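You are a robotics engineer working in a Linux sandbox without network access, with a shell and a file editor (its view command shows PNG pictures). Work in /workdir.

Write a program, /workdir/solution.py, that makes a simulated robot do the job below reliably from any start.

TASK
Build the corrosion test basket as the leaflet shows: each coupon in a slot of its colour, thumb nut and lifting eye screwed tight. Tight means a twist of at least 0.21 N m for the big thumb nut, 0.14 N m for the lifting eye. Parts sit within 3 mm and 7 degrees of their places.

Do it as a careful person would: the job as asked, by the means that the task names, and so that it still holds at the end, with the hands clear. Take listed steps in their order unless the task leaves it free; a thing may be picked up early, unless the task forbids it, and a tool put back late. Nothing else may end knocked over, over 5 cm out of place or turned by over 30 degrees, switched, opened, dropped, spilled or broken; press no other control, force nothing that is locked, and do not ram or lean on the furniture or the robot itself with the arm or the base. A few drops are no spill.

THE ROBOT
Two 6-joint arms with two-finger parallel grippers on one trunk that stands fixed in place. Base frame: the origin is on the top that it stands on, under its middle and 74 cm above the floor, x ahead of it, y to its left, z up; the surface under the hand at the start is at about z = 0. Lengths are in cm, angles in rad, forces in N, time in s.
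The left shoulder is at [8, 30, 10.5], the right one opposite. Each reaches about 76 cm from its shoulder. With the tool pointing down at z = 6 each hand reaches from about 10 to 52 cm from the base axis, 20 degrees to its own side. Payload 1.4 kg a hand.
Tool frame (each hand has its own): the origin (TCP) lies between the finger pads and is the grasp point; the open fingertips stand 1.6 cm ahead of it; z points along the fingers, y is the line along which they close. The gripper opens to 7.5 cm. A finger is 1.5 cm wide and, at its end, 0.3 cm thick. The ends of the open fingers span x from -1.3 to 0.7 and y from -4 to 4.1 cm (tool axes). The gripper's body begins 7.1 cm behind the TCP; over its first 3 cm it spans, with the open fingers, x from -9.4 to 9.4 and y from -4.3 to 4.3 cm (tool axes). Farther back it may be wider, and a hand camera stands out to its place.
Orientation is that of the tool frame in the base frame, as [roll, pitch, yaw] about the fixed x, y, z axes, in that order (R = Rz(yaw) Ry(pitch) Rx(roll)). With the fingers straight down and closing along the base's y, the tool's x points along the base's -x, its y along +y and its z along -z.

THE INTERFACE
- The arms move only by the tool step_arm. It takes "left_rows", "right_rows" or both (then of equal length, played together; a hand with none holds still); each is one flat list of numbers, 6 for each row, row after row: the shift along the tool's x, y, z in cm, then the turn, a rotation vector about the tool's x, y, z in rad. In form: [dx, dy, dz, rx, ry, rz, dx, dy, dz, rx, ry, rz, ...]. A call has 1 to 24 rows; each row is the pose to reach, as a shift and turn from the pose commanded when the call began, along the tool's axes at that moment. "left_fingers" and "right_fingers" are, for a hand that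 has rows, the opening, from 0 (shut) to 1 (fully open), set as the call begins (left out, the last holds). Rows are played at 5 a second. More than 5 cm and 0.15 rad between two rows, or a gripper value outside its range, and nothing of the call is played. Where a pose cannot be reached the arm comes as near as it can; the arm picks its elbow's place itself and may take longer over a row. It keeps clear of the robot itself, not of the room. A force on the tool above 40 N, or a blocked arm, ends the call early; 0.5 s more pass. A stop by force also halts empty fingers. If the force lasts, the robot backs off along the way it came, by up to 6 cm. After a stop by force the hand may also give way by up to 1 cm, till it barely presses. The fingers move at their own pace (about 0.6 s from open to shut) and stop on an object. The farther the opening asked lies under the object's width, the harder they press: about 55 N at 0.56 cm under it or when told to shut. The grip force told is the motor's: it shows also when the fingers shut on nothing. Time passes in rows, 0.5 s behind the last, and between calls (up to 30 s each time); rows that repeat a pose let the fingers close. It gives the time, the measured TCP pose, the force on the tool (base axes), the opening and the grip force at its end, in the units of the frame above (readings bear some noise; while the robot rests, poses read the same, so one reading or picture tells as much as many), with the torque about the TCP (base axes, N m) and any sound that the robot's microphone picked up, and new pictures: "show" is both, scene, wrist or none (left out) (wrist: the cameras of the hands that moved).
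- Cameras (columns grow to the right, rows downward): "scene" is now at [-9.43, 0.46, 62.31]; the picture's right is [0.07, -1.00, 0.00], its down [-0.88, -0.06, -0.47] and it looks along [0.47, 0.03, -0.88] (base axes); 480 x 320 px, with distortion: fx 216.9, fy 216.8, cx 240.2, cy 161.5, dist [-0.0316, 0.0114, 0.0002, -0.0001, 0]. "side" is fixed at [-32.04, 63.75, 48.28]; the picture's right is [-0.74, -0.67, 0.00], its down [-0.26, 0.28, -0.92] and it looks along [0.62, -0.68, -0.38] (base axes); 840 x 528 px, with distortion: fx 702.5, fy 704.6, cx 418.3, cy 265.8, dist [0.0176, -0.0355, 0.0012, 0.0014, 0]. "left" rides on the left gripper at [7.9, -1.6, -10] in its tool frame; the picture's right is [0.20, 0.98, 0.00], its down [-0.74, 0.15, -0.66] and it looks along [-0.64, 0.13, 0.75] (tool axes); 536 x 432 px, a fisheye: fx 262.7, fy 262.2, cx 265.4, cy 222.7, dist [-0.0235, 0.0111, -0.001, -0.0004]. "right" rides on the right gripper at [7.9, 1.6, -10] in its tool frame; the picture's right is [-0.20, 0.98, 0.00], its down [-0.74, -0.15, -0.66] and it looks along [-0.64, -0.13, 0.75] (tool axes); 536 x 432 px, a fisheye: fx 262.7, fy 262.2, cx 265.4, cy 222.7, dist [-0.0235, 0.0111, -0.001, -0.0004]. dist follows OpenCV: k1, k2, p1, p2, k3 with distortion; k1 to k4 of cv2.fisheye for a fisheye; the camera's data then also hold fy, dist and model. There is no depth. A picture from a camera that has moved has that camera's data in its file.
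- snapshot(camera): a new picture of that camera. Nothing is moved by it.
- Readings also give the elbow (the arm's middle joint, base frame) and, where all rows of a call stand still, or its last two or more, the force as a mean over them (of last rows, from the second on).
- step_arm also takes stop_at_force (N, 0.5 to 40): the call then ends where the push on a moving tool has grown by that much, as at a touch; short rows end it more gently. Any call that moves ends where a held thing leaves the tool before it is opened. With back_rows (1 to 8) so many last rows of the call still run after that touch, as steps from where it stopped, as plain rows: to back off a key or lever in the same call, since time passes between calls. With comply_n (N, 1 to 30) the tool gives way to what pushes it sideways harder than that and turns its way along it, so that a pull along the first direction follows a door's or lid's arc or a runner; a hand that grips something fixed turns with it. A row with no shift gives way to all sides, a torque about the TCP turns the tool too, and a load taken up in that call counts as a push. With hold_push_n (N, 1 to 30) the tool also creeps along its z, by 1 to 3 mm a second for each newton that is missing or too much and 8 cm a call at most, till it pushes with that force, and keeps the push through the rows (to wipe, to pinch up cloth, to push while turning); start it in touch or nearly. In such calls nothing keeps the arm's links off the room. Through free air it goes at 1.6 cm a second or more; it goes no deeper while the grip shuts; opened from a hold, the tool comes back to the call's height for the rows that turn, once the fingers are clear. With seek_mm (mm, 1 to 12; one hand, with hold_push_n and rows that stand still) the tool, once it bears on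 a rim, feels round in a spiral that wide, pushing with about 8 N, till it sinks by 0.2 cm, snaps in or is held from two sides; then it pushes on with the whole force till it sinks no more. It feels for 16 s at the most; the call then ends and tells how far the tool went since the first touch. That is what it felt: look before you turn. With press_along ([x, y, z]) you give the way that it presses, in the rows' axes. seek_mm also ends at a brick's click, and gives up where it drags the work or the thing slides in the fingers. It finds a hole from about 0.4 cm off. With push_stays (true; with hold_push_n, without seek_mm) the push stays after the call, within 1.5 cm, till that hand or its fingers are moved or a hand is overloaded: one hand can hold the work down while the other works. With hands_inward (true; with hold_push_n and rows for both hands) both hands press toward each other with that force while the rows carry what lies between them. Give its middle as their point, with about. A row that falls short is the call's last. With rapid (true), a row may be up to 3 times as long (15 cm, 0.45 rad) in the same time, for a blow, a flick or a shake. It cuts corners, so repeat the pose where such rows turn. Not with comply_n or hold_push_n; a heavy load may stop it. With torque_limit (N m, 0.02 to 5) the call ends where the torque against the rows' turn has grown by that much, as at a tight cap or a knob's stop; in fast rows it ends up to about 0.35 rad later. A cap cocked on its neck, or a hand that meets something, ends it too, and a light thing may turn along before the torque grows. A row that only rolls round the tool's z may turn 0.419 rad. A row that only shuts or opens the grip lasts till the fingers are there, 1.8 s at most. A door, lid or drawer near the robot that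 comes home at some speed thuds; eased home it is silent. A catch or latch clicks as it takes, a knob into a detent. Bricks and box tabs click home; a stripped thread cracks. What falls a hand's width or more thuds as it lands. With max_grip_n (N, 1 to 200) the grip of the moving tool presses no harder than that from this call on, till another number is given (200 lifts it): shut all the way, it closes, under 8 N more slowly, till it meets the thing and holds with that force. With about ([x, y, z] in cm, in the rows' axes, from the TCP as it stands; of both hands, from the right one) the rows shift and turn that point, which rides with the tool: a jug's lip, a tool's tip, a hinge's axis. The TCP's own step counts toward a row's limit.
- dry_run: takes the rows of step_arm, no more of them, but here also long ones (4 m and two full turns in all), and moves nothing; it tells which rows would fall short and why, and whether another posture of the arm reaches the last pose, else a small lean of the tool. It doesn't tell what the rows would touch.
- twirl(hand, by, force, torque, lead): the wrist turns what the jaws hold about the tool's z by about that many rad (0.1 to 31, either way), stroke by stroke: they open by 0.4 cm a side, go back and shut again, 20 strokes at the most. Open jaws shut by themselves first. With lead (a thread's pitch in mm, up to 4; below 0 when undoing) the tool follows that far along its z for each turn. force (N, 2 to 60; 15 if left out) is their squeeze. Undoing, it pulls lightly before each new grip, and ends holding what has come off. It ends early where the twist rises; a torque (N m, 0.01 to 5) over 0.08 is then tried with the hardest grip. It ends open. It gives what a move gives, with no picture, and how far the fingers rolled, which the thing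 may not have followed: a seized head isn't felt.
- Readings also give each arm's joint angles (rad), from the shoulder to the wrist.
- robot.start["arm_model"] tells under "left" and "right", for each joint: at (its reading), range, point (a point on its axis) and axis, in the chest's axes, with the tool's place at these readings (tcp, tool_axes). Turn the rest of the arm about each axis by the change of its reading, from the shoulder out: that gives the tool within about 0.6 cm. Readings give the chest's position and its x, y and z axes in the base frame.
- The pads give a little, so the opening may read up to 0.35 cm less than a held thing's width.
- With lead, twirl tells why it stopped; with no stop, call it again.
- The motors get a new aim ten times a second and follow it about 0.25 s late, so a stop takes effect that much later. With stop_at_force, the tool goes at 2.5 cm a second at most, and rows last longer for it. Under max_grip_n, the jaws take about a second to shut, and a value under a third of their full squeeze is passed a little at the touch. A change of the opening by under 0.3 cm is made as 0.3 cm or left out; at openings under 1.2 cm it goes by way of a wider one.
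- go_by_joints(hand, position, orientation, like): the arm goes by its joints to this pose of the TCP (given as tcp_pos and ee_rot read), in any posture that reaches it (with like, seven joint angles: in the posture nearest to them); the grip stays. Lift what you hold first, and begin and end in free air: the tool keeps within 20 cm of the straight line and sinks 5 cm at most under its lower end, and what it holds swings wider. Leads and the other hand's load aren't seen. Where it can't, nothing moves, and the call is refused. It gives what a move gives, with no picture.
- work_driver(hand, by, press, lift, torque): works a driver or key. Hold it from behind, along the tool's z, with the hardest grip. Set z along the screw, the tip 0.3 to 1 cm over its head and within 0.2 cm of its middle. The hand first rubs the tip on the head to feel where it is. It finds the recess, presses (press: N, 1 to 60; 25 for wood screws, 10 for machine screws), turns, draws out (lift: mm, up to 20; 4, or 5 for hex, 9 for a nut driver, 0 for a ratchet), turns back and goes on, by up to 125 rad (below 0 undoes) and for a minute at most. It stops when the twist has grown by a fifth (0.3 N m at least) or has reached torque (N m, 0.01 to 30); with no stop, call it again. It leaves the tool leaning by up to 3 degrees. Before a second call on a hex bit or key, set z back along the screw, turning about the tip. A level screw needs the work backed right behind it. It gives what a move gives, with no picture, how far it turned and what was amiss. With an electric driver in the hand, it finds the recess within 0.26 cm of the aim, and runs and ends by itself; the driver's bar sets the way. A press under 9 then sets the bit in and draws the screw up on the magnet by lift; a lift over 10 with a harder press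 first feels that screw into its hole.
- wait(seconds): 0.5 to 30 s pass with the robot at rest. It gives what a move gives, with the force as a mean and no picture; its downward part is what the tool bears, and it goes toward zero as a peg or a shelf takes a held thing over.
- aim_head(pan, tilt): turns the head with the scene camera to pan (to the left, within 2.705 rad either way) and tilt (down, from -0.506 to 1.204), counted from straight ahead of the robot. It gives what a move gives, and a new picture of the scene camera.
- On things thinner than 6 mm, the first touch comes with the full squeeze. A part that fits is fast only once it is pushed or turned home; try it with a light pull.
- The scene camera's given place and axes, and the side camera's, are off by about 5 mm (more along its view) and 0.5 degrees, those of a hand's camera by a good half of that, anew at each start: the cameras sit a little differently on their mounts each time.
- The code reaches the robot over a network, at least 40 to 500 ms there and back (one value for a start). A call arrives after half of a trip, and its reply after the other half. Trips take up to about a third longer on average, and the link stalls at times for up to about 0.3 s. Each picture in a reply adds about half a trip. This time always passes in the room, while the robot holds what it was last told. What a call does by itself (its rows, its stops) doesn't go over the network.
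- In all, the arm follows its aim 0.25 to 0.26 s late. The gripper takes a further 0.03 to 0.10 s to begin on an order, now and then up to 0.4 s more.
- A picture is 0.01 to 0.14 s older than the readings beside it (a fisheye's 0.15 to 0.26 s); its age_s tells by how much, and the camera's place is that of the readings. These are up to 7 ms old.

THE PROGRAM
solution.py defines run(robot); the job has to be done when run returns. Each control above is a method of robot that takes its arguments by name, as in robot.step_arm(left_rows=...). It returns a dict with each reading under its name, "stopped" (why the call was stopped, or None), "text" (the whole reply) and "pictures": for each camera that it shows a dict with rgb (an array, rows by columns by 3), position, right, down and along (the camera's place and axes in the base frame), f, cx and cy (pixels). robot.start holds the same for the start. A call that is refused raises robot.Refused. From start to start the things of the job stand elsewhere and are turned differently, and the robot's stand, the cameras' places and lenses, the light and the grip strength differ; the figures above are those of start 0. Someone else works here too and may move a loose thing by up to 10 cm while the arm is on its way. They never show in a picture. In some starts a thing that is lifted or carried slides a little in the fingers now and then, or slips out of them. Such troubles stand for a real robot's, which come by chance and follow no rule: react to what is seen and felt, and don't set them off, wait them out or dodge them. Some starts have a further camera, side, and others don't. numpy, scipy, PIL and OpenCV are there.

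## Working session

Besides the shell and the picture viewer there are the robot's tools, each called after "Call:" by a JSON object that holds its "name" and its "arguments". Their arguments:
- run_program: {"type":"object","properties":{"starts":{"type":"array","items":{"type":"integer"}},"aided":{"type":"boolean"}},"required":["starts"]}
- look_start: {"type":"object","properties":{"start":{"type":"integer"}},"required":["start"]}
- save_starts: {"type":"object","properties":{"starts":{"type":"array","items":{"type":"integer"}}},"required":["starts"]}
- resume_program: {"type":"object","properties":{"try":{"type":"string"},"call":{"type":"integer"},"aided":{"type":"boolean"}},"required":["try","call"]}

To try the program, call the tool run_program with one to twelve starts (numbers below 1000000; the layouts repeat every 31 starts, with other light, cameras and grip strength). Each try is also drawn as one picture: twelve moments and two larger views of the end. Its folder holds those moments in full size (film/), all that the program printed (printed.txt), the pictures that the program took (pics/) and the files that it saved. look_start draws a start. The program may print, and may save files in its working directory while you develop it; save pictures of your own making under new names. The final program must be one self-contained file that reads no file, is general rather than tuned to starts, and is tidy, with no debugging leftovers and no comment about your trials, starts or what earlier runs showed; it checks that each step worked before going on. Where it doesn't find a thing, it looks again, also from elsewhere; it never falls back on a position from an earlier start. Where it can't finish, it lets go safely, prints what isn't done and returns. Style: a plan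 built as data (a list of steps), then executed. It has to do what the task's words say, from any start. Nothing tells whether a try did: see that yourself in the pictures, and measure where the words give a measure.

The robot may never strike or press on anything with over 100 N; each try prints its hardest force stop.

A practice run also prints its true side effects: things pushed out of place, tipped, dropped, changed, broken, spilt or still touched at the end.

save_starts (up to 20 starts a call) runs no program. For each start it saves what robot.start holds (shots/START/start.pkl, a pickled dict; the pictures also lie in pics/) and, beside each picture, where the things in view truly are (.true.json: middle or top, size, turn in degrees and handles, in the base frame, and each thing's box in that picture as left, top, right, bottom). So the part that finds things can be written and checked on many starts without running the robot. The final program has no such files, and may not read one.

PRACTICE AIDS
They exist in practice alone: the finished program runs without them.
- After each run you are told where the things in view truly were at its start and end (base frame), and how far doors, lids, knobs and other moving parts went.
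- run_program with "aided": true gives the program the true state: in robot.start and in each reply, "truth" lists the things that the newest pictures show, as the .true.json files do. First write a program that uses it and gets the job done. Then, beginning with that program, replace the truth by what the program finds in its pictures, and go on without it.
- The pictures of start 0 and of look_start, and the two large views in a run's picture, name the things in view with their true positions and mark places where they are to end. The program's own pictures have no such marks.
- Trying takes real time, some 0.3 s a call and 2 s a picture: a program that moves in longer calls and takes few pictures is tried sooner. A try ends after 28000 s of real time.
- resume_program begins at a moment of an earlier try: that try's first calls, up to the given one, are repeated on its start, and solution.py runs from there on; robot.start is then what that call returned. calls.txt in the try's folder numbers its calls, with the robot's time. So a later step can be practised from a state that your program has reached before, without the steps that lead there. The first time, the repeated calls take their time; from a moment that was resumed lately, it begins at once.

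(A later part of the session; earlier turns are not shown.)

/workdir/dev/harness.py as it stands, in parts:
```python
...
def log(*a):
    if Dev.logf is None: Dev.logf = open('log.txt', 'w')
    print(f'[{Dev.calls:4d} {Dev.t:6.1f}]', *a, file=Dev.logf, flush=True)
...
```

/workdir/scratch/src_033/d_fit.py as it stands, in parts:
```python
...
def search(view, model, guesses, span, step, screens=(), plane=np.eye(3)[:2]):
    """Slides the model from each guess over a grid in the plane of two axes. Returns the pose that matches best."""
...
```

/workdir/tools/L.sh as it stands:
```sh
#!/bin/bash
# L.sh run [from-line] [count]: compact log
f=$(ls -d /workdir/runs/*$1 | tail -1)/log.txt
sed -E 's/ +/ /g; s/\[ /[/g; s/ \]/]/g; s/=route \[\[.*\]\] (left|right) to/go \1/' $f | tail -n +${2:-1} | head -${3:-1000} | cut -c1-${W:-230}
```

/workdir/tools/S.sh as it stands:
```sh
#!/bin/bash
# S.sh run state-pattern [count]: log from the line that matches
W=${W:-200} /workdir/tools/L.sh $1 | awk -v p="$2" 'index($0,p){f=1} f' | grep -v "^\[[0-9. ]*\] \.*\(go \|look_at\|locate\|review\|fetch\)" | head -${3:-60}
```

```bash
cd /workdir; W=190 tools/S.sh 033_start135 "4 fit sleeve" 170 | cut -c1-190 | grep -av "in_hand\|sight_\|spot_\|refine_" | head -110
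```

```text
[64 139.7] STATE 64 4 fit sleeve
[64 139.7] fit <fit sleeve>
[65 139.7] ..pick sleeve grip(2.0 right w1.8 lean -20/20 to foot)
[70 160.9] ...=see True right sleeve est [15.82 -11.1 0.01] yaw -0.0 tilt 0.0 TRUE [14.2, -10.5, 2.0] z0 0.0 yaw 99.0 tilt 0
[70 160.9] ..=pick None tcp [15.16 -11.07 7.55] lean 21 gap 3.6 F [-0.2 0.3 -0.7] lag [3 -1 -3 -2 -3 -2]
[71 160.9] ..pick sleeve grip(2.1 right w1.8 lean -20/20 to foot)
[75 174.2] ...=see True right sleeve est [16.01 -10.73 0.62] yaw -0.0 tilt 0.0 TRUE [14.2, -10.5, 2.0] z0 0.0 yaw 99.0 tilt 0
[76 177.3] ...=settle None miss [0.01 -0.03 -0.02] rot [-0.18 -0.06 0.11] droop [0 0 0 0 0 0]
[77 179.2] ...=settle None miss [-0.06 0. -0.06] rot [0.04 -0.05 -0.16] droop [0 0 0 0 0 0]
[78 181.2] ...=fingers None tcp [15.55 -10.84 4.52] lean 20 gap 1.67 F [0.2 1. 0.] lag [-2 0 -2 1 -1 0]
[79 183.3] ..=pick None tcp [15.59 -10.92 7.39] lean 20 gap 1.67 F [0.4 0.4 0.2] lag [2 3 -7 4 0 -3]
[79 183.3] .insert sleeve 9.70 0.00
[79 183.3] ..take_aim sleeve 9.70
[81 186.3] ...=see True right sleeve est [24.29 -3.2 16.56] yaw -12.6 tilt 0.6 inhand [-0.79 -0.01 3.63] TRUE [22.0, -2.2, 17.8] z0 15.8 yaw 86.0 tilt 1
[81 186.3] ...=see False right foot est [25.58 -1. 0.] yaw 107.2 tilt 0.0 TRUE [27.3, 0.0, 7.4] z0 0.0 yaw 110.0 tilt 0
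[83 189.1] ...=see True right sleeve est [26.75 1.02 16.7] yaw -13.0 tilt 0.6 inhand [-0.81 -0.01 3.63] TRUE [24.4, 2.1, 18.1] z0 16.1 yaw 86.0 tilt 1
[83 189.1] ...=see False right foot est [25.58 -1. 0.] yaw 107.2 tilt 0.0 TRUE [27.3, 0.0, 7.4] z0 0.0 yaw 110.0 tilt 0
[85 191.6] ...=see True right sleeve est [23.42 0.38 16.57] yaw -12.7 tilt 0.6 inhand [-0.79 -0.02 3.62] TRUE [21.2, 1.3, 17.9] z0 15.9 yaw 86.0 tilt 0
[85 191.6] ...=see False right foot est [25.58 -1. 0.] yaw 107.2 tilt 0.0 TRUE [27.3, 0.0, 7.4] z0 0.0 yaw 110.0 tilt 0
[88 199.3] ....=see False right foot est [25.58 -1. 0.] yaw 107.2 tilt 0.0 TRUE [27.3, 0.0, 7.4] z0 0.0 yaw 110.0 tilt 0
[91 203.0] ....=see False right foot est [25.42 -1.07 0.] yaw 107.0 tilt 0.0 TRUE [27.3, 0.0, 7.4] z0 0.0 yaw 110.0 tilt 0
[94 206.8] .....=see False right foot est [25.42 -1.07 0.] yaw 107.0 tilt 0.0 TRUE [27.3, 0.0, 7.4] z0 0.0 yaw 110.0 tilt 0
[97 210.3] .....=see False right foot est [25.39 -1.08 0.] yaw 106.9 tilt 0.0 TRUE [27.3, 0.0, 7.4] z0 0.0 yaw 110.0 tilt 0
[98 210.3] ....survey [foot] []
[105 230.7] .....=see True left foot est [25.43 -0.98 0.12] yaw 106.9 tilt 0.1 TRUE [27.3, 0.0, 7.4] z0 0.0 yaw 110.0 tilt 0
[111 253.4] ...=settle None miss [0.03 0.04 -0.06] rot [0.13 -0.17 0.08] droop [0 0 0 0 0 0]
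[112 255.9] ...=push_to -0.32 to 8.30 rel [-0.03 -0.06 7.98 -0.51 0.17 -0.02] F [0.2 1.1 -0.7]
[112 255.9] ..=enter True sleeve at -1.72
[113 257.7] ..=push_to -0.24 to 6.20 rel [-0.05 -0.01 5.96 -0.16 0.13 0.16] F [-0.2 -1.4 -1.6]
[114 259.4] ..=push_to 0.04 to 3.70 rel [-0.01 0.06 3.74 -0.08 0.03 0.11] F [-0.2 0.5 -0.4]
[115 261.4] ..=push_to 0.02 to 1.20 rel [-0.09 -0.04 1.22 0.02 0.06 0.15] F [0.6 0.7 0.1]
[116 263.4] ..=push_to -0.03 to -0.45 rel [-0.1 -0.04 -0.48 -0. -0.06 0.02] F [-0.2 0.3 0.7]
[116 263.4] .let_go sleeve
[118 265.9] ..=fingers None tcp [24.84 -0.97 8.4] lean 20 gap 2.74 F [-0.4 0.2 0.] lag [0 0 -1 1 0 -1]
[120 267.9] ..=see False right foot est [25.43 -0.98 0.12] yaw 106.9 tilt 0.1 TRUE [27.3, 0.0, 7.4] z0 0.0 yaw 110.0 tilt 0
[120 267.9] .=see False right sleeve est [25.43 -0.98 5.22] yaw -13.1 tilt 0.1 local [0. 0. 5.1 -0. -0. -120.01] TRUE [23.0, 0.1, 5.4] z0 3.4 yaw 82.0 tilt 0
[123 275.8] ...=see False right foot est [25.39 -1.01 0.] yaw 106.8 tilt 0.0 TRUE [27.3, 0.0, 7.4] z0 0.0 yaw 110.0 tilt 0
[123 275.8] ..=see False right sleeve est [25.39 -1.01 5.1] yaw -13.2 tilt 0.0 local [0. 0. 5.1 -0. -0. -120.01] TRUE [23.0, 0.1, 5.4] z0 3.4 yaw 82.0 tilt 0
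[126 279.5] ...=see False right foot est [25.39 -1.01 0.] yaw 106.8 tilt 0.0 TRUE [27.3, 0.0, 7.4] z0 0.0 yaw 110.0 tilt 0
[126 279.5] ..=see False right sleeve est [25.39 -1.01 5.1] yaw -13.2 tilt 0.0 local [0. 0. 5.1 -0. -0. -120.01] TRUE [23.0, 0.1, 5.4] z0 3.4 yaw 82.0 tilt 0
[129 284.5] ...=see False right foot est [25.39 -1.01 0.] yaw 106.8 tilt 0.0 TRUE [27.3, 0.0, 7.4] z0 0.0 yaw 110.0 tilt 0
[129 284.5] ..=see False right sleeve est [25.39 -1.01 5.1] yaw -13.2 tilt 0.0 local [0. 0. 5.1 -0. -0. -120.01] TRUE [23.0, 0.1, 5.4] z0 3.4 yaw 82.0 tilt 0
[130 284.5] TROUBLE the sleeve is not seen in its place
[130 284.5] recover <fit sleeve>
[131 286.7] .=fingers None tcp [25.65 -4.14 14.76] lean 19 gap 7.5 F [0.2 -1. 1.] lag [-1 -2 6 -28 7 10]
[132 288.7] fit <fit sleeve>
[133 288.7] ..=see False right foot est [25.39 -1.01 0.] yaw 106.8 tilt 0.0 TRUE [27.3, 0.0, 7.4] z0 0.0 yaw 110.0 tilt 0
[133 288.7] .=see False right sleeve est [25.39 -1.01 5.1] yaw -13.2 tilt 0.0 local [0. 0. 5.1 -0. -0. -120.01] TRUE [23.0, 0.1, 5.4] z0 3.4 yaw 82.0 tilt 0
[135 292.0] ...=see False right foot est [25.37 -1.03 0.] yaw 106.8 tilt 0.0 TRUE [27.3, 0.0, 7.4] z0 0.0 yaw 110.0 tilt 0
[135 292.0] ..=see False right sleeve est [25.37 -1.03 5.1] yaw -13.2 tilt 0.0 local [0. 0. 5.1 -0. -0. -120.01] TRUE [23.0, 0.1, 5.4] z0 3.4 yaw 82.0 tilt 0
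[138 295.8] ...=see False right foot est [25.37 -1.03 0.] yaw 106.8 tilt 0.0 TRUE [27.3, 0.0, 7.4] z0 0.0 yaw 110.0 tilt 0
[138 295.8] ..=see False right sleeve est [25.37 -1.03 5.1] yaw -13.2 tilt 0.0 local [0. 0. 5.1 -0. -0. -120.01] TRUE [23.0, 0.1, 5.4] z0 3.4 yaw 82.0 tilt 0
[141 300.8] ...=see False right foot est [25.37 -1.03 0.] yaw 106.8 tilt 0.0 TRUE [27.3, 0.0, 7.4] z0 0.0 yaw 110.0 tilt 0
[141 300.8] ..=see False right sleeve est [25.37 -1.03 5.1] yaw -13.2 tilt 0.0 local [0. 0. 5.1 -0. -0. -120.01] TRUE [23.0, 0.1, 5.4] z0 3.4 yaw 82.0 tilt 0
[142 300.8] .hunt sleeve
[146 311.6] ..inspect sleeve [26. 0.83]
[151 323.7] ...=find [[20.92 -0.72 3.3],0.89] 
[151 323.7] ...=see True left sleeve est [21.06 -0.73 3.22] yaw 110.2 tilt 0.0 TRUE [23.0, 0.1, 5.4] z0 3.4 yaw 82.0 tilt 0
[151 323.7] ..=inspect [left,] sleeve est [21.06 -0.73 3.22] yaw 110.2 tilt 0.0 TRUE [23.0, 0.1, 5.4] z0 3.4 yaw 82.0 tilt 0
[151 323.7] TROUBLE the sleeve is not seen in its place
[151 323.7] recover <fit sleeve>
[152 328.5] .=fingers None tcp [21.72 4.7 15.79] lean 30 gap 7.48 F [0.6 -0.6 -0.6] lag [-1 -8 0 -1 1 1]
[153 330.5] fit <fit sleeve>
[154 330.5] ..pick sleeve grip(2.1 right w1.8 lean -20/20 to foot)
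[159 350.1] ...=see False right sleeve est [21.06 -0.73 3.22] yaw 110.2 tilt 0.0 TRUE [23.0, 0.1, 5.4] z0 3.4 yaw 82.0 tilt 0
[162 357.9] .....=see False right sleeve est [21.06 -0.73 3.22] yaw 110.2 tilt 0.0 TRUE [23.0, 0.1, 5.4] z0 3.4 yaw 82.0 tilt 0
[165 361.5] .....=see False right sleeve est [21.06 -0.73 3.22] yaw 110.2 tilt 0.0 TRUE [23.0, 0.1, 5.4] z0 3.4 yaw 82.0 tilt 0
[166 361.5] ....hunt sleeve
[170 372.6] .....inspect sleeve [25.94 0.82]
[175 385.9] ......=find [[21.01 -0.78 3.3],0.91] 
[175 385.9] ......=see True left sleeve est [21.02 -0.71 3.27] yaw 121.4 tilt 0.0 TRUE [23.0, 0.1, 5.4] z0 3.4 yaw 82.0 tilt 0
[175 385.9] .....=inspect [left,] sleeve est [21.02 -0.71 3.27] yaw 121.4 tilt 0.0 TRUE [23.0, 0.1, 5.4] z0 3.4 yaw 82.0 tilt 0
[175 385.9] ..=pick None tcp [8.26 -61.95 24.74] lean 28 gap 7.5 F [0.7 -1.9 0.3] lag [-2 -1 -3 -1 3 0]
[176 385.9] ..pick sleeve grip(2.1 right w1.8 lean -20/20 to foot)
[181 410.0] ...=see False right sleeve est [21.02 -0.71 3.27] yaw 121.4 tilt 0.0 TRUE [23.0, 0.1, 5.4] z0 3.4 yaw 82.0 tilt 0
[184 417.4] .....=see False right sleeve est [21.02 -0.71 3.27] yaw 121.4 tilt 0.0 TRUE [23.0, 0.1, 5.4] z0 3.4 yaw 82.0 tilt 0
[187 421.0] .....=see False right sleeve est [21.02 -0.71 3.27] yaw 121.4 tilt 0.0 TRUE [23.0, 0.1, 5.4] z0 3.4 yaw 82.0 tilt 0
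[188 421.0] ....hunt sleeve
[192 432.1] .....inspect sleeve [25.94 0.82]
[197 445.3] ......=find [[20.92 -0.67 3.3],0.89] 
[197 445.3] ......=see True left sleeve est [21.06 -0.73 3.23] yaw 52.1 tilt 0.0 TRUE [23.0, 0.1, 5.4] z0 3.4 yaw 82.0 tilt 0
[197 445.3] .....=inspect [left,] sleeve est [21.06 -0.73 3.23] yaw 52.1 tilt 0.0 TRUE [23.0, 0.1, 5.4] z0 3.4 yaw 82.0 tilt 0
[197 445.3] ..=pick None tcp [8.46 -62.11 24.72] lean 28 gap 7.5 F [-0.2 1.3 -0.1] lag [-7 -3 -2 5 4 5]
[198 445.3] ..pick sleeve grip(2.1 right w1.8 lean -20/20 to foot)
[203 468.9] ...=see False right sleeve est [21.06 -0.73 3.23] yaw 52.1 tilt 0.0 TRUE [23.0, 0.1, 5.4] z0 3.4 yaw 82.0 tilt 0
[206 476.4] .....=see False right sleeve est [21.06 -0.73 3.23] yaw 52.1 tilt 0.0 TRUE [23.0, 0.1, 5.4] z0 3.4 yaw 82.0 tilt 0
[209 480.0] .....=see False right sleeve est [21.06 -0.73 3.23] yaw 52.1 tilt 0.0 TRUE [23.0, 0.1, 5.4] z0 3.4 yaw 82.0 tilt 0
[210 480.0] ....hunt sleeve
[214 491.1] .....inspect sleeve [25.94 0.82]
[219 504.2] ......=find [[20.91 -0.7 3.3],0.88] 
```

```bash
cd /workdir; W=210 tools/L.sh 033_start135 1 150 | cut -c1-210 | head -130
```

```text
[0 0.0] STATE 0 0 calibrate cameras
[1 0.0] fit1 find_mount_ share 0.98 n 57 moved [0.02 0.11 0.28 -0.09 0.05 0.17]
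[2 2.5] go left [8.27 61.97 24.86] lean 28
[4 7.8] fit2 find_mount_ share 0.90 n 52 moved [0.13 -0.06 0.22 -0.09 0.13 0.06]
[5 10.4] go right [8.27 -61.97 24.86] lean 28
[6 15.6] STATE 6 1 find parts
[6 15.6] survey [rack,carrier,foot,keeper]
[8 16.9] locate keeper
[8 16.9] .look_at keeper [left,right]
[8 16.9] ..go left [35.31 26.25 15.3] lean 20
[11 25.9] fit3 sight_keeper share 1.00 n 66 moved [0.23 0.13 -0.3 1.25 -0.09 -0.04]
[11 25.9] fit4 sight_keeper share 1.00 n 102 moved [-0. 0.01 0.01 -0. -0.12 0.15]
[11 25.9] ..=see True left keeper est [40.48 24.87 -0.01] yaw 90.4 tilt 0.1 TRUE [40.7, 25.2, 1.2] z0 0.0 yaw -149.0 tilt 0
[11 25.9] locate carrier
[11 25.9] .look_at carrier [left,right]
[11 25.9] ..go left [15.7 14.36 15.9] lean 20
[13 30.5] fit5 sight_carrier share 0.97 n 58 moved [0.08 -0.21 -0.1 -0.92 0.39 -0.08]
[13 30.5] fit6 sight_carrier share 0.98 n 215 moved [-0.02 -0.02 -0.03 0.01 0.23 0.01]
[13 30.5] ..=see True left carrier est [17.83 9.87 0.03] yaw 74.7 tilt 0.5 TRUE [18.5, 9.8, 1.8] z0 0.0 yaw 75.0 tilt 0
[13 30.5] locate foot
[13 30.5] .look_at foot [left,right]
[13 30.5] ..go left [31.74 4.93 18.85] lean 20
[15 35.1] fit7 sight_foot share 0.80 n 91 moved [-0.09 0.06 0.18 -0.54 -0.31 0.14]
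[15 35.1] fit8 sight_foot share 0.79 n 102 moved [-0.01 -0. -0.01 -0.02 0.07 -0.44]
[15 35.1] ..=see True left foot est [35.97 0.08 0.12] yaw 109.1 tilt 0.1 TRUE [36.6, 0.0, 7.4] z0 0.0 yaw 110.0 tilt 0
[15 35.1] locate rack
[15 35.1] .look_at rack [left,right]
[15 35.1] ..go left [31.01 -7.84 19.09] lean 30
[17 38.4] fit9 sight_foot share 0.81 n 83 moved [0.11 0.16 0.23 0.08 -0. 0.5]
[17 38.4] fit10 sight_rack share 0.83 n 361 moved [0.09 -0.21 -0.23 -0.19 -0.03 0.85]
[17 38.4] ..=see True left rack est [36.06 -17.36 0.07] yaw -3.3 tilt 0.1
[17 38.4] locate nut
[17 38.4] .look_at nut [left,right]
[17 38.4] ..go left [19.66 -3.79 11.93] lean 20
[19 45.7] fit11 sight_rack share 0.82 n 181 moved [-0.05 -0.02 -0.05 -0.26 0.13 -0.08]
[19 45.7] fit12 sight_foot share 0.84 n 109 moved [-0.24 -0.21 -0.28 -0.04 0.55 0.22]
[19 45.7] fit13 spot_nut share 0.90 n 45 moved [-0.03 0.1 0.08 -0.02 0. -0.]
[19 45.7] ..=see True left nut est [20.57 -7.95 0.08] yaw -0.0 tilt 0.0 TRUE [21.1, -7.9, 0.7] z0 0.0 yaw 2.0 tilt 0
[19 45.7] locate sleeve
[19 45.7] .look_at sleeve [left,right]
[19 45.7] ..go left [13.2 -6.37 13.28] lean 20
[21 48.4] fit14 sight_foot share 0.87 n 84 moved [0.14 0.25 0.2 -0.11 0.4 0.06]
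[21 48.4] fit15 spot_sleeve share 1.00 n 62 moved [0.01 -0.06 0.02 -0.13 0.15 -0.]
[21 48.4] ..=see True left sleeve est [13.71 -10.76 0.02] yaw -0.0 tilt 0.0 TRUE [14.2, -10.5, 2.0] z0 0.0 yaw 99.0 tilt 0
[21 48.4] locate eye
[21 48.4] .look_at eye [left,right]
[21 48.4] ..go left [14.83 -13.93 10.08] lean 40
[23 51.4] fit16 sight_rack share 0.76 n 199 moved [-0.05 -0.06 -0.07 -0.77 0.25 0.11]
[23 51.4] fit17 spot_eye share 0.65 n 46 moved [0.47 -0.07 0.15 -0.02 0.09 -10.22]
[23 51.4] ..=see True left eye est [10.5 -22.19 1.55] yaw 97.8 tilt 103.0 TRUE [13.5, -21.5, 0.8] z0 -0.7 yaw 97.0 tilt 104
[23 51.4] STATE 23 2 stand foot
[23 51.4] stand <stand foot>
[23 51.4] .review
[24 51.4] .=station [grip(2.4 left w0.8 lean 20/20 to None),3.57] 
[24 51.4] .pick foot grip(2.4 left w0.8 lean 20/20 to None)
[24 51.4] ..go left [35.96 0.33 17.69] lean 20
[26 65.2] fit18 sight_rack share 0.86 n 318 moved [-0.07 0.05 0.04 0.07 0.22 -0.06]
[26 65.2] fit19 sight_foot share 0.86 n 110 moved [0.12 0.03 0.09 0.16 -0.17 0.43]
[26 65.2] ..=see True left foot est [36.1 0.01 -0.08] yaw 110.7 tilt 0.2 TRUE [36.6, 0.0, 7.4] z0 0.0 yaw 110.0 tilt 0
[27 68.3] ..=settle None miss [0.03 0.1 0.12] rot [-0.23 -0.01 0.05] droop [0 0 0 0 0 0]
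[30 75.6] ..=settle None miss [-0.1 -0.07 -0.31] rot [0.33 0.36 -0.06] droop [1 -9 -4 2 3 -2]
[31 77.6] ..=fingers None tcp [35.88 0.22 11.78] lean 20 gap 0.76 F [-0.4 0.2 0.3] lag [1 -12 -5 1 8 -2]
[32 79.9] .=pick None tcp [35.73 0.43 15.27] lean 20 gap 0.76 F [0. -0.2 -12.5] lag [0 -59 -47 -48 -6 -1]
[32 79.9] .put_down foot
[32 79.9] ..go left [26.89 0.29 14.86] lean 20
[34 82.7] fit20 in_hand_foot share 0.87 n 88 moved [0.14 0.02 0.02 -0.17 -0.73 0.3]
[34 82.7] fit21 in_hand_foot share 0.87 n 88 moved [0.14 0.02 0.02 -0.17 -0.73 0.3]
[34 82.7] fit22 in_hand_foot share 0.87 n 88 moved [0.05 0.02 0.2 -0.17 -0.73 0.3]
[34 82.7] fit23 in_hand_foot share 0.88 n 89 moved [0.15 0.02 0.02 -0.03 -0.75 0.69]
[34 82.7] fit24 in_hand_foot share 0.88 n 89 moved [0.15 0.02 0.02 -0.03 -0.75 0.69]
[34 82.7] fit25 in_hand_foot share 0.88 n 89 moved [0.05 0.02 0.11 -0.02 -0.75 0.69]
[34 82.7] ..=see True left foot est [26.86 -0.02 2.62] yaw 110.2 tilt 0.2 inhand [3.71 0.07 11.34] TRUE [27.4, 0.0, 9.9] z0 2.3 yaw 110.0 tilt 1
[35 86.1] ..let_go foot
[37 88.7] ...=fingers None tcp [26.78 0.22 12.02] lean 18 gap 1.75 F [-0.7 1.2 -1.] lag [2 -13 -2 -5 2 0]
[38 91.3] ..locate foot
[38 91.3] ...look_at foot [left,right]
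[38 91.3] ....go left [23.27 5.32 18.85] lean 20
[40 93.4] fit26 sight_carrier share 1.00 n 103 moved [0. -0.02 -0.11 0. 0.04 0.01]
[40 93.4] fit27 sight_foot share 0.80 n 91 moved [-0.18 -0.04 -0.14 0.17 0.05 0.16]
[40 93.4] fit28 sight_foot share 0.81 n 104 moved [-0. 0. -0.01 0.03 0.01 -0.77]
[40 93.4] ....=see True left foot est [26.77 0.02 0.04] yaw 109.7 tilt 0.2 TRUE [27.3, 0.0, 7.4] z0 0.0 yaw 110.0 tilt 0
[40 93.4] STATE 40 3 fit carrier
[40 93.4] fit <fit carrier>
[40 93.4] .fetch <fit carrier>
[40 93.4] ..review
[41 93.4] ..pick carrier grip(2.3 left w2.4 lean -25/25 to foot)
[41 93.4] ...go left [18.44 10.05 6.45] lean 25
[43 99.0] fit29 sight_foot share 0.94 n 96 moved [-0.1 -0.06 -0.25 -0.27 0.7 -0.1]
[43 99.0] fit30 sight_carrier share 1.00 n 180 moved [-0.07 0.02 0.08 0.09 -0.02 -0.27]
[43 99.0] ...=see True left carrier est [17.95 9.67 0.05] yaw 75.1 tilt 0.0 TRUE [18.5, 9.8, 1.8] z0 0.0 yaw 75.0 tilt 0
[44 101.7] ...=settle None miss [-0.11 0.01 0.13] rot [0. -0.24 0.2] droop [1 -9 -4 2 3 -2]
[45 103.8] ...=fingers None tcp [18.31 9.89 3.89] lean 25 gap 2.3 F [-0.4 -0.6 -0.2] lag [5 -3 -4 -1 2 -3]
[46 106.0] ..=pick None tcp [18.28 9.78 6.89] lean 25 gap 2.3 F [-0.9 1.2 -2.9] lag [6 -16 -11 27 -29 -5]
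[46 106.0] .insert carrier 13.30 1.50
[46 106.0] ..take_aim carrier 13.30
[46 106.0] ...go left [17.9 5.53 20.24] lean 25
[48 108.7] fit31 in_hand_carrier share 0.96 n 160 moved [0.09 0.01 0.01 -0.2 0.03 -0.07]
[48 108.7] fit32 in_hand_carrier share 0.96 n 160 moved [0.09 0.01 0.01 -0.2 0.03 -0.07]
[48 108.7] fit33 in_hand_carrier share 0.96 n 160 moved [-0.01 0.01 0.01 -0.2 0.02 -0.07]
[48 108.7] fit34 in_hand_carrier share 0.96 n 159 moved [0.09 0.01 0.01 -0.21 0.04 -0.07]
[48 108.7] fit35 in_hand_carrier share 0.96 n 159 moved [0.13 0.01 -0.08 -0.21 0.04 -0.07]
[48 108.7] fit36 in_hand_carrier share 0.96 n 159 moved [-0.01 0.01 0.01 -0.21 0.04 -0.07]
[48 108.7] ...=see True left carrier est [17.67 5.13 16.45] yaw 109.6 tilt 0.3 inhand [-1.14 0.02 3.67] TRUE [18.0, 5.2, 18.2] z0 16.3 yaw 110.0 tilt 0
[48 108.7] fit37 sight_foot share 0.78 n 82 moved [-0.01 0.03 -0.16 0.16 0.15 0.05]
[48 108.7] ...=see True left foot est [27.01 -0.22 -0.15] yaw 109.9 tilt 0.2 TRUE [27.3, 0.0, 7.4] z0 0.0 yaw 110.0 tilt 0
[51 116.1] ...=settle None miss [-0.08 0.05 0.06] rot [0.21 -0.31 0.15] droop [3 -5 -6 3 -1 -3]
[52 118.9] ...=push_to -0.14 to 11.90 rel [0.11 0.01 11.76 -0.02 -0.18 -0.2] F [0.3 -0.3 -3.9]
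[52 118.9] ..=enter True carrier at -1.54
[53 120.7] ..=push_to 0.16 to 9.80 rel [0.08 0.11 9.96 0.22 -0.11 -0.07] F [0.5 -1.1 -3.6]
[54 122.6] ..=push_to 0.15 to 7.30 rel [0.08 0.13 7.45 -0.06 0.27 -0.14] F [-1.1 1.3 -4.5]
[55 124.5] ..=push_to 0.21 to 4.80 rel [0.1 0.12 5.01 0.15 -0.2 0.02] F [-0.5 0.6 -3.4]
[58 131.2] ...=settle None miss [-0.2 -0.02 -0.01] rot [-0.39 0.26 -0.] droop [5 -6 -5 -5 4 -3]
[59 133.6] ...=push_to 0.17 to 0.50 rel [0.02 0.14 0.67 0.28 0.1 -0.18] F [-1. 1. -3.9]
[59 133.6] ..=enter True carrier at -0.83
[60 135.3] ..=push_to 0.77 to -0.45 rel [0.03 0.13 0.32 0.22 0.34 -0.14] F [-1. -0.4 -1.8]
[60 135.3] .let_go carrier
[62 137.8] ..=fingers None tcp [27.11 0.28 5.47] lean 25 gap 3.29 F [-0.8 -0.2 0.1] lag [5 -7 -4 -7 4 -2]
[64 139.7] fit38 sight_foot share 0.85 n 173 moved [-0.01 0.03 0.13 -0.07 -0.03 -0.08]
[64 139.7] ..=see True left foot est [26.86 -0.16 0.11] yaw 109.7 tilt 0.1 TRUE [27.3, 0.0, 7.4] z0 0.0 yaw 110.0 tilt 0
[64 139.7] fit39 refine_carrier share 1.00 n 153 moved [0. 0. -0. 0.2 -0.02 0.02]
[64 139.7] .=see True left carrier est [26.86 -0.16 1.61] yaw 109.7 tilt 0.1 local [0. 0. 1.5 0. 0. 0.] TRUE [27.4, 0.0, 3.4] z0 1.6 yaw 110.0 tilt 0
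[64 139.7] STATE 64 4 fit sleeve
[64 139.7] fit <fit sleeve>
[64 139.7] .fetch <fit sleeve>
[64 139.7] ..review
[65 139.7] ..pick sleeve grip(2.0 right w1.8 lean -20/20 to foot)
[65 139.7] ...go left [8.27 61.97 24.86] lean 28
[67 152.0] ...go right [13.92 -11.12 6.87] lean 20
[70 160.9] fit40 sight_rack share 0.79 n 84 moved [-2.82 0.53 1.97 -2.8 1.82 -1.52]
[70 160.9] fit41 sight_foot share 0.07 n 15 moved [-0.07 -0.09 -0.07 -0.21 0.18 0.94]
```

```bash
cd /workdir; cat src/i_sight.py
```

```text
# ---------------------------------------------------------------- seeing

OUTLOOKS = [("right", 45, -14), ("left", 22, -15), ("left", 45, 14), ("right", 22, 15)]
# How far a part may be shifted in its seat, and by how many degrees it may lean there.
PLAY_IN = {"rack": (0.4, 8), "carrier": (0.1, 4)}


class Eyes:
    """Finds things in the pictures and keeps the bench's notes up to date."""

    def __init__(self, bench):
        self.bench = bench

    def survey(self, arm=None):
        """The colours in a new picture of the head's camera, or of an open hand's."""
        survey = Survey(arm.look() if arm else View(self.bench.robot.snapshot(camera="scene")["pictures"]["scene"]))
        survey.explain(BASES + [UPPER_ARMS[side] for side, other in self.bench.arms.items() if other.parked])
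        if arm:
            for way in (1, -1):
                outline = [(x, way * y, z) for y in (3.4, 6.2) for x, z in ((1, 2), (-1, 2), (1, -7), (-10, -7))]
                survey.cover(apply(arm.pose, outline))
            survey.colours[int(0.6 * len(survey.colours)):] = Survey.NAMES.index("known")
        return survey

    def outlooks(self):
        """Surveys of the bench: from the head, then from the hands where they are empty."""
        bench = self.bench
        for arm in bench.arms.values():
            bench.park(arm)
        bench.robot.aim_head(pan=0.0, tilt=1.1)
        yield self.survey()
        for side, x, y in OUTLOOKS:
            arm = bench.arms[side]
            if not bench.borne_by(arm):
                bench.go(arm, tool((x, y, 0), heading(side, (x, y)), 0.55) @ at(0, 0, -23), Arm.OPEN)
                yield self.survey(arm)

    def single_out(self, survey, thing, margin):
        """Leaves out of a survey what might be taken for this small part."""
        for other in self.bench.things.values():
            if other is not thing and COLOURS[other.kind]:
                survey.explain(other.blocks(), margin, COLOURS[thing.kind] - COLOURS[other.kind])
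        survey.ignore_wide(thing.middle, 4.8)
        return survey

    def screens(self, arm, but):
        """The solids that may hide something from the arm's camera."""
        others = [thing for thing in self.bench.things.values() if thing not in but]
        return [solid_at(arm.pose, solid) for solid in hand_solids(arm.gap)] \
            + [solid for thing in others for solid in thing.solids(thing.pose)]

    @staticmethod
    def model(frame, shown, members=()):
        """The edges of the shown things in the axes of frame; each of the members may hide them."""
        poses = {thing: inv(frame) @ thing.pose for thing in [*shown, *members]}
        solids = {thing: thing.solids(poses[thing]) for thing in members}

        def edges(eye):
            rows = []
            for thing in shown:
                own = placed(poses[thing], thing.edges(apply(inv(poses[thing]), eye)))
                others = [solid for other in members if other is not thing for solid in solids[other]]
                rows.append(own[~hidden(eye, own[:, :3] + 0.12 * UP, others, 0.08)])
            return np.concatenate(rows)
        return edges

    def find_mount(self, arm, view):
        """Finds the camera's place on the hand from the outline of the open fingers."""
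        calibration, edges = self.bench.calibration, finger_edges(arm.gap)
        predict = lambda state: inv(arm.mount @ calibration.mount_error(arm.side, state))
        spread, reaches = [0.3] * 3 + [0.004] * 3, (9, 7, 5, 3, 2, 1.5, 1.5)
        found = fit(view, lambda eye: edges, view.pose @ predict(None), spread, (), reaches)
        noise = np.diag(np.square([0.02, 0.01, 0.03, 0.003, 0.003, 0.003]))
        return found.share > 0.7 and calibration.update(predict, calibration.slots[arm.side][9:],
                                                        inv(view.pose) @ found.pose, found.information, noise)

    def spread(self, arm, T, slots=(), landmark=None):
        """How far something at T, or a landmark, may seem to lie off, by what the calibration does not know."""
        calibration = self.bench.calibration
        predict = lambda state: inv(arm.camera(state)) @ (calibration.landmark(landmark, state) if landmark else T)
        J = calibration.jacobian(predict, np.r_[calibration.slots[arm.side], slots].astype(int))
        return np.sqrt(np.diag(J @ calibration.covariance @ J.T + 4 * calibration.PLAY))

    def sight(self, arm, view, thing, in_passing=False):
        """Fits a landmark with what it bears, and lets the calibration learn from it."""
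        calibration, name, family = self.bench.calibration, thing.name, self.bench.family(thing)
        shown = [member for member in family if name == "rack" or member.kind in Calibration.LANDMARKS]
        model, screens = self.model(thing.pose, shown, family), self.screens(arm, family)
        spread = self.spread(arm, None, calibration.slots[name], name)
        heights = np.array([0, -1, 1, -2, 2]) * max(spread[2], 0.2)
        guesses, span = [calibration.landmark(name) @ at(0, 0, z) for z in heights], max(2.5 * spread[:2].max(), 0.8)
        if in_passing and len(visible_edges(view, model, guesses[0], screens)) < 60:
            return False
        loose, step = np.maximum(spread, [0.5, 0.5, 0.25, 0, 0, 0.05]), max(0.12, span / 18)
        reaches = (3, 2, 1.5, 1.5) if spread[3:].max() < 0.012 else (8, 6, 5, 4, 3, 2, 1.5, 1.5)
        if not thing.sighted and name == "rack":
            guesses = [guess @ at(0, 0, 0, yaw * DEG + half)
                       for guess in guesses for yaw in (-4, 0, 4) for half in (0, PI)]
        elif not thing.sighted:
            def round_edges(eye):
                edges = model(eye)
                return edges[np.abs(np.linalg.norm(edges[:, :2], axis=1) - 3.5) > 2.05]
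            turn = 55 if len(family) > 1 else 180
            guess = search(view, round_edges, guesses, span, step, screens)
            rough = fit(view, round_edges, guess, loose, screens, reaches)
            guesses, span = [rough.pose @ at(0, 0, 0, yaw) for yaw in np.arange(-turn, turn, 2.5) * DEG], 0.0
        found = fit(view, model, search(view, model, guesses, span, step, screens), loose, screens, reaches)
        yaw_known = thing.sighted or found.information[5, 5] >= 1e4
        if found.share < (0.75 if in_passing else 0.6) or found.count < 25 or not yaw_known:
            return False
        seen = inv(view.pose) @ found.pose
        learn = lambda: calibration.update(lambda state: inv(arm.camera(state)) @ calibration.landmark(name, state),
                                           np.r_[calibration.slots[arm.side], calibration.slots[name]],
                                           seen, found.information / (4 if in_passing else 1), calibration.PLAY)
        if not (thing.sighted and learn()):
            if in_passing:
                return False
            calibration.put(name, found.pose, (2.0, 2.0, 0.3))
            level = abs(found.pose[2, 3]) < 1.0 and tilt_of(found.pose) < 2.5 * DEG
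            if not (learn() or level and found.share > 0.8):
                return False
        for landmark in self.bench.borne_by(None):
            if landmark.name in Calibration.LANDMARKS:
                landmark.local = calibration.landmark(landmark.name)
        view.pose = arm.camera()
        if not in_passing:
            thing.local, thing.sighted = view.pose @ seen, True
        return True

    def look(self, arm, but):
        """A picture of the arm's camera; the calibration learns from the landmarks that it shows besides this thing."""
        view = arm.look()
        for thing in self.bench.borne_by(None):
            if thing.name in Calibration.LANDMARKS and thing.sighted and thing is not but.root \
                    and norm(thing.middle - view.pose[:3, 3]) < 38:
                self.sight(arm, view, thing, in_passing=True)
        return view

    def spot(self, arm, view, thing):
        """Fits a small part on the bench; a guard rod that lies, both ways round."""
        frame, screens, lying = thing.pose @ inv(thing.posture), self.screens(arm, [thing]), thing.lying
        frame, options = at(*frame[:2, 3], 0, yaw_of(frame)), []
        spread = [1, 1, self.spread(arm, frame)[2], 0.005, 0.005, 0.2 if lying else 0.01]
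        any_way = thing.kind == "eye" and not thing.sighted
        yaws = np.arange(0, 360, 12) if any_way else (0, -3, 3, -6, 6) if lying else (0,)
        guesses, two_ways = [frame @ at(0, 0, 0, yaw * DEG) for yaw in yaws], lying and thing.kind == "guard"
        edges = LYING_EDGES.get(thing.kind, thing.edges) if lying else thing.edges
        for posture in [thing.posture, thing.posture @ end_for_end(thing.shape[-1][-1])][:1 + two_ways]:
            model = lambda eye: placed(posture, edges(apply(inv(posture), eye)))
            guess = search(view, model, guesses, 2.0 if thing.sighted else 3.5, 0.15, screens)
            options.append((fit(view, model, guess, spread, screens), posture))
        found, posture = max(options, key=lambda option: option[0].count)
        if found.share < (0.4 if thing.kind in LYING_EDGES else 0.55) or found.count < 15:
            return False
        thing.local, thing.posture, thing.sighted = at(*found.pose[:3, 3], yaw_of(found.pose)) @ posture, posture, True
        return True

    def variants(self, frame, thing):
        """The thing's edges as they are lit on the bench, and, less to be trusted, against any background."""
        lit = self.model(frame, [thing])
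        return (lit, 0.0), (lambda eye: np.maximum(lit(eye), [-np.inf] * 9 + [1]), 0.1)

    def refine(self, arm, view, thing):
        """Whether a part is seen where it is to sit on another."""
        screens, spread = self.screens(arm, [thing]), [0.08, 0.08, 0.1, 0.02, 0.02, 0.05]
        yaws, least = (np.array([0, 15, -15, 30, 45]) * DEG, 0.35) if thing.kind == "eye" else ((0.0,), 0.48)
        for yaw in yaws:
            for model, doubt in self.variants(thing.pose, thing):
                guess = thing.pose @ at(0, 0, 0, yaw)
                if thing.bearer.kind in PLAY_IN:
                    span, most = PLAY_IN[thing.bearer.kind]
                    leaning = [guess @ pose(rotvec=(tilt * DEG, 0, 0)) for tilt in range(-most, most + 1, 2)]
                    guess = search(view, model, leaning, span, 0.1, screens)
                found = fit(view, model, guess, spread, screens, (3, 2, 1.5, 1.5))
                if found.share - doubt > least and found.count >= 8:
                    return True
        return False

    def in_hand(self, arm, view, thing):
        """Fits a held part, which may have slid or swivelled between the fingers."""
        frame, screens = arm.pose @ pose(PAD), self.screens(arm, [thing])
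        swivelled, options = [frame @ pose(rotvec=(0, angle * DEG, 0)) for angle in range(-15, 16, 3)], []
        sunk = [moved(frame, -depth * UP) for depth in np.arange(-0.2, 1.45, 0.05)]
        for model, handicap in self.variants(frame, thing):
            slid = search(view, model, swivelled, 0.9, 0.1, screens, frame[:3, [0, 2]].T)
            for guess, doubt in ((frame, 0.0), (search(view, model, sunk, 0.0, 1.0, screens), 0.05), (slid, 0.22)):
                found = fit(view, model, guess, [0.15, 0.05, 0.08, 0.01, 0.025, 0.015], screens, (4, 3, 2, 1.5, 1.5))
                options.append((found.share * (found.count >= 8) - doubt - handicap, found.pose))
        share, T = max(options, key=lambda option: option[0])
        if share > 0.4:
            thing.local = inv(arm.pose) @ T @ inv(frame) @ thing.pose
        return share > 0.4

    def see(self, arm, view, thing):
        """Fits a thing wherever it is noted to be; False if it is not there."""
        if thing.bearer is arm:
            return self.in_hand(arm, view, thing)
        if thing.bearer is not None:
            return self.see(arm, view, thing.root) and self.refine(arm, view, thing)
        return self.sight(arm, view, thing) if thing.name in Calibration.LANDMARKS else self.spot(arm, view, thing)

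    def tints(self, arm, view, thing):
        """Redness and greenness of the carrier's six slot marks or the rack's six coupons; NaN for one not seen."""
        if thing.kind == "carrier":
            marks = [(x, y, 1.82) for x in np.linspace(2.9, 4.3, 5) for y in (-0.56, 0.56)]
            patches = [(thing, apply(thing.pose @ at(0, 0, 0, i * PI / 3), marks)) for i in range(6)]
        else:
            face = [(x, 0, z) for x in (-0.5, 0, 0.5) for z in np.linspace(3.5, 6.5, 5)]
            patches = [(part, apply(part.pose, face)) for part in self.bench.borne_by(thing) if part.kind == "coupon"]
        tints = np.full((6, 2), np.nan)
        for i, (part, points) in enumerate(patches):
            uv = view.project(points)
            clear = view.inside(uv) & ~hidden(view.pose[:3, 3], points, self.screens(arm, [part]), 0.1)
            if clear.sum() >= 3:
                red, green, blue = np.log(np.maximum(np.median(view.sample(uv[clear]), 0), 0) + 4)
                tints[i] = red - blue, green - blue
        return tints
```

```bash
cd /workdir; cat > scratch/home.py <<'E'
import re,glob,collections
rows=collections.defaultdict(list)
for f in sorted(glob.glob('runs/03[0-3]_start*/log.txt')):
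    L=open(f,errors='replace').read().split('\n')
    part=None
    for i,l in enumerate(L):
        m=re.search(r'\]\s+\.*insert (\w+( rod)?( \d)?) ([\d.]+)',l)
        if m: part=m.group(1); n=0; ih=None
        m=re.search(r'=enter (\w+) .* at (-?[\d.]+)',l)
        if m: n+=1; ent=float(m.group(2))
        m=re.search(r'=push_to (-?[\d.]+) to -0.45 rel \[(.*?)\] F \[(.*?)\]',l)
        if m and part:
            z=float(m.group(1))-0.45
            nxt='\n'.join(L[i:i+40])
            thud='thud' in '\n'.join(L[i:i+6])
            ok=re.search(r'=see (True|False) \w+ '+part+' est',nxt)
            rows[part.split()[0]].append((round(z,2),ent,n,thud,ok.group(1) if ok else None,f.split('/')[1],part,l.split(']')[0],m.group(3)))
import numpy as np
for k,v in rows.items():
    z=np.array([r[0] for r in v]); print(k,len(v),np.percentile(z,[0,5,25,50,75,95,99,100]).round(2))
    for r in sorted(v,reverse=True)[:14 if k in('coupon','guard') else 4]: print('    ',r)
E
python3 scratch/home.py; grep -ac "" /dev/null; for f in runs/03[0-3]_start*/log.txt; do awk -v f=$f '/\.\.take_aim/{t=1} /=enter|TROUBLE/{t=0} t&&/\.\.\.(locate|look_at)/{print f, $0}' $f; done | cut -c1-150 | head -40
```

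```text
0
runs/030_start101/log.txt [ 362  713.9] ...locate rack
runs/030_start101/log.txt [ 362  713.9] ....look_at rack [left,right]
runs/030_start101/log.txt [ 367  721.8] ...locate rack
runs/030_start101/log.txt [ 367  721.8] ....look_at rack [left,right]
runs/030_start101/log.txt [ 543 1021.8] ...locate eye
runs/030_start101/log.txt [ 543 1021.8] ....look_at eye [left,right]
runs/030_start102/log.txt [ 506 1175.9] ...locate eye
runs/030_start102/log.txt [ 506 1175.9] ....look_at eye [left,right]
runs/030_start108/log.txt [ 325  646.3] ...locate nut
runs/030_start108/log.txt [ 325  646.3] ....look_at nut [left,right]
runs/030_start109/log.txt [ 483  932.8] ...locate eye
runs/030_start109/log.txt [ 483  932.8] ....look_at eye [left,right]
runs/030_start113/log.txt [ 308  645.0] ...locate keeper
runs/030_start113/log.txt [ 308  645.0] ....look_at keeper [left,right]
runs/030_start113/log.txt [ 318  658.6] ....look_at keeper [left,right]
runs/030_start114/log.txt [  57  112.5] ...locate sleeve
runs/030_start114/log.txt [  57  112.5] ....look_at sleeve [left,right]
runs/030_start114/log.txt [  59  117.5] ...locate nut
runs/030_start114/log.txt [  59  117.5] ....look_at nut [left,right]
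runs/030_start114/log.txt [ 146  290.5] ...locate nut
runs/030_start114/log.txt [ 146  290.5] ....look_at nut [left,right]
runs/030_start114/log.txt [ 222  415.1] ...locate nut
runs/030_start114/log.txt [ 222  415.1] ....look_at nut [left,right]
runs/030_start114/log.txt [ 242  448.4] ...locate nut
runs/030_start114/log.txt [ 242  448.4] ....look_at nut [left,right]
runs/030_start114/log.txt [ 469  851.7] ...locate eye
runs/030_start114/log.txt [ 469  851.7] ....look_at eye [left,right]
runs/030_start94/log.txt [ 372  717.7] ...locate rack
runs/030_start94/log.txt [ 372  717.7] ....look_at rack [left,right]
runs/030_start94/log.txt [ 377  725.3] ...locate rack
runs/030_start94/log.txt [ 377  725.3] ....look_at rack [left,right]
runs/030_start96/log.txt [ 496  950.9] ...locate eye
runs/030_start96/log.txt [ 496  950.9] ....look_at eye [left,right]
runs/032_start121/log.txt [  45  104.7] ...look_at foot [left]
runs/032_start121/log.txt [  52  118.3] ...locate foot
runs/032_start121/log.txt [  52  118.3] ....look_at foot [left,right]
runs/032_start128/log.txt [ 490  941.6] ...look_at foot [right]
runs/033_start135/log.txt [  85  191.6] ...look_at foot [right]
runs/033_start135/log.txt [  92  203.0] ...locate foot
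runs/033_start135/log.txt [  92  203.0] ....look_at foot [left,right]Traceback (most recent call last):
  File "/workdir/scratch/home.py", line 17, in <module>
    rows[part.split()[0]].append((round(z,2),ent,n,thud,ok.group(1) if ok else None,f.split('/')[1],part,l.split(']')[0],m.group(3)))
                                             ^^^
NameError: name 'ent' is not defined. Did you mean: 'int'?
```

```bash
cd /workdir; sed -i 's/^    part=None/    part=None; ent=None/; s/=enter (\\w+) .\* at (-?\[\\d.\]+)/=enter (\\w+) .* at (-?[\\d.]+)/' scratch/home.py; python3 scratch/home.py | cut -c1-170
```

```text
carrier 35 [0.02 0.09 0.16 0.24 0.31 0.45 0.5  0.52]Traceback (most recent call last):
  File "/workdir/scratch/home.py", line 21, in <module>
    for r in sorted(v,reverse=True)[:14 if k in('coupon','guard') else 4]: print('    ',r)
             ~~~~~~^^^^^^^^^^^^^^^^
TypeError: '<' not supported between instances of 'NoneType' and 'float'
```

```bash
cd /workdir; sed -i 's/sorted(v,reverse=True)/sorted(v,key=lambda r:-r[0])/' scratch/home.py; python3 scratch/home.py | cut -c1-170
```

```text
carrier 35 [0.02 0.09 0.16 0.24 0.31 0.45 0.5  0.52]
     (0.52, -0.81, 2, False, 'True', '032_start119', 'carrier', '[ 124  338.9', '-0.3  4.4  3.5')
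     (0.46, -0.69, 2, False, 'True', '032_start121', 'carrier', '[  75  186.4', '-2.5  0.5  2.8')
     (0.45, -0.95, 2, False, 'True', '032_start116', 'carrier', '[  68  156.8', '-1.1 -0.3  0.7')
     (0.37, -1.03, 3, False, 'True', '032_start124', 'carrier', '[  75  171.9', '-0.8  4.2  3.4')
sleeve 36 [-0.48 -0.2  -0.1  -0.04  0.03  0.12  0.18  0.2 ]
     (0.2, -1.78, 1, False, 'True', '032_start125', 'sleeve', '[  92  234.9', '-1.1 -2.4  0.7')
     (0.15, -1.65, 1, False, 'True', '032_start117', 'sleeve', '[  92  237.1', '-0.5 -0.1  3. ')
     (0.11, None, 0, False, 'True', '030_start108', 'sleeve', '[  87  193.0', '-0.8 -0.1  1.8')
     (0.09, None, 0, False, 'True', '030_start109', 'sleeve', '[  87  219.0', '-1.4 -3.1  3.6')
coupon 202 [-0.57 -0.12 -0.03  0.    0.03  0.15  0.45  0.86]
     (0.86, -0.52, 1, True, 'False', '033_start130', 'coupon 2', '[ 166  380.0', '0.2 0.5 6.6')
     (0.48, -0.92, 1, False, 'True', '033_start128', 'coupon 2', '[ 114  250.7', '0.9 0.8 5.5')
     (0.45, -0.76, 8, False, 'True', '033_start130', 'coupon 1', '[ 144  328.4', '1.4 0.2 4.4')
     (0.29, -0.95, 2, False, 'True', '032_start121', 'coupon 3', '[ 163  353.1', '-1.7 -1.8  3.5')
     (0.27, None, 0, False, 'True', '030_start101', 'coupon 2', '[ 163  323.8', ' 2.  -1.4  4.2')
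     (0.22, -1.09, 1, False, 'False', '033_start132', 'coupon 2', '[ 128  309.6', ' 2.1 -1.2  5.2')
     (0.2, -0.9, 7, False, 'True', '032_start123', 'coupon 3', '[ 244  551.4', '-0.9  1.2  3.3')
     (0.19, None, 0, False, 'True', '030_start108', 'coupon 2', '[ 125  269.7', ' 0.9 -0.7  3.3')
     (0.19, -0.91, 2, False, 'True', '033_start129', 'coupon 1', '[ 107  212.5', ' 1.4 -0.9  4. ')
     (0.17, -1.04, 5, False, 'True', '032_start125', 'coupon 5', '[ 198  444.8', '-0.3  1.4  5.1')
     (0.15, None, 0, False, 'True', '030_start94', 'coupon 2', '[ 307  598.7', ' 0.4  1.5 17.8')
     (0.13, -0.94, 1, False, 'True', '032_start121', 'coupon 6', '[ 241  517.0', '-0.6 -0.1  4.3')
     (0.13, -0.9, 3, False, 'True', '032_start126', 'coupon 4', '[ 185  405.9', ' 0.  -1.1  4. ')
     (0.12, None, 0, False, 'True', '030_start108', 'coupon 6', '[ 221  461.2', '-0.8 -0.6  0.8')
guard 100 [-0.19 -0.12 -0.04 -0.    0.04  0.13  0.21  0.24]
     (0.24, -0.52, 1, False, 'True', '032_start125', 'guard rod 3', '[ 303  696.6', ' 0.2  0.3 -0.5')
     (0.21, -0.6, 2, False, 'True', '032_start123', 'guard rod 2', '[ 555 1181.5', ' 0.5 -0.7  0.7')
     (0.17, None, 0, False, 'True', '030_start94', 'guard rod 2', '[ 437  853.6', '0.4 0.7 1.9')
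     (0.15, -0.72, 1, False, 'True', '032_start125', 'guard rod 1', '[ 241  540.1', ' 0.  -0.9 -1. ')
     (0.15, -0.83, 2, False, 'True', '033_start120', 'guard rod 2', '[ 254  541.8', '0.8 2.1 2.6')
     (0.13, None, 0, False, 'True', '030_start96', 'guard rod 3', '[ 291  566.8', '0.  0.5 3.5')
     (0.13, -1.02, 1, False, 'True', '032_start119', 'guard rod 3', '[ 332  764.5', '0.  1.  2.7')
     (0.12, None, 0, False, 'True', '030_start107', 'guard rod 2', '[ 275  634.3', '-1.  -0.9  0.7')
     (0.12, -0.84, 1, False, 'True', '032_start116', 'guard rod 2', '[ 326  646.6', '-0.7 -0.1  3.2')
     (0.11, None, 0, False, 'True', '030_start96', 'guard rod 1', '[ 252  494.9', '-0.6  0.9  2.1')
     (0.1, None, 0, False, 'True', '030_start107', 'guard rod 3', '[ 295  674.7', ' 0.3 -0.4  1.8')
     (0.1, None, 0, False, 'True', '030_start108', 'guard rod 2', '[ 259  526.2', '0.9 0.8 2. ')
     (0.1, -0.81, 1, False, 'True', '033_start119', 'guard rod 3', '[ 282  639.1', '-0.3  1.8  2.8')
     (0.09, -0.91, 1, False, 'True', '033_start128', 'guard rod 1', '[ 218  431.7', '-0.5 -0.2  2.2')
keeper 33 [-0.21 -0.1  -0.04  0.03  0.1   0.15  0.16  0.16]
     (0.16, -0.74, 2, False, 'True', '032_start128', 'keeper', '[ 310  637.8', ' 0.5 -1.3  2.8')
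     (0.15, -0.73, 2, False, 'False', '032_start120', 'keeper', '[ 361  743.7', '-0.2 -0.4  3.4')
     (0.15, -0.73, 2, False, 'True', '033_start120', 'keeper', '[ 296  631.0', ' 0.4 -0.6  3.4')
     (0.15, -0.74, 2, False, 'True', '033_start128', 'keeper', '[ 282  558.2', '-0.3 -0.2  2. ')
washer 46 [-0.12 -0.09 -0.04 -0.01  0.02  0.13  0.36  0.49]
     (0.49, -1.41, 1, False, 'True', '033_start115', 'washer', '[ 347  749.3', ' 0.8 -1.3  7.3')
     (0.2, None, 0, False, 'True', '030_start107', 'washer', '[ 360  827.0', '-1.1 -0.1  0.9')
     (0.14, -1.49, 8, False, 'True', '033_start131', 'washer', '[ 440  906.3', '-0.6  0.6  2.5')
     (0.09, None, 0, False, 'True', '030_start111', 'washer', '[ 352  739.3', '-0.7  0.4  5.4')
nut 33 [-0.21 -0.21 -0.18 -0.14 -0.11 -0.06 -0.05 -0.05]
     (-0.05, None, 0, False, 'True', '030_start111', 'nut', '[ 384  799.4', '0.3 0.2 1.2')
     (-0.05, -1.31, 1, False, 'True', '032_start125', 'nut', '[ 371  858.3', '-0.7 -0.1  1. ')
     (-0.06, -1.28, 1, False, 'True', '032_start119', 'nut', '[ 420  956.7', ' 1.1 -0.2  0. ')
     (-0.06, -1.32, 1, False, 'True', '033_start119', 'nut', '[ 348  787.0', '0.7 1.4 0.3')
eye 32 [-0.16 -0.11 -0.08 -0.05 -0.02  0.06  0.18  0.22]
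     (0.22, -0.38, 1, False, 'False', '032_start124', 'eye', '[ 581 1096.9', '-0.1  1.3  0.6')
     (0.08, -0.64, 1, False, 'True', '032_start127', 'eye', '[ 495  915.9', '-0.4 -0.8  2.6')
     (0.04, None, 0, False, 'True', '030_start112', 'eye', '[1252 2344.9', '-0.2  0.  -0.9')
     (0.01, None, 0, False, 'True', '030_start110', 'eye', '[ 498  973.6', '0.7 1.4 0.7')
```

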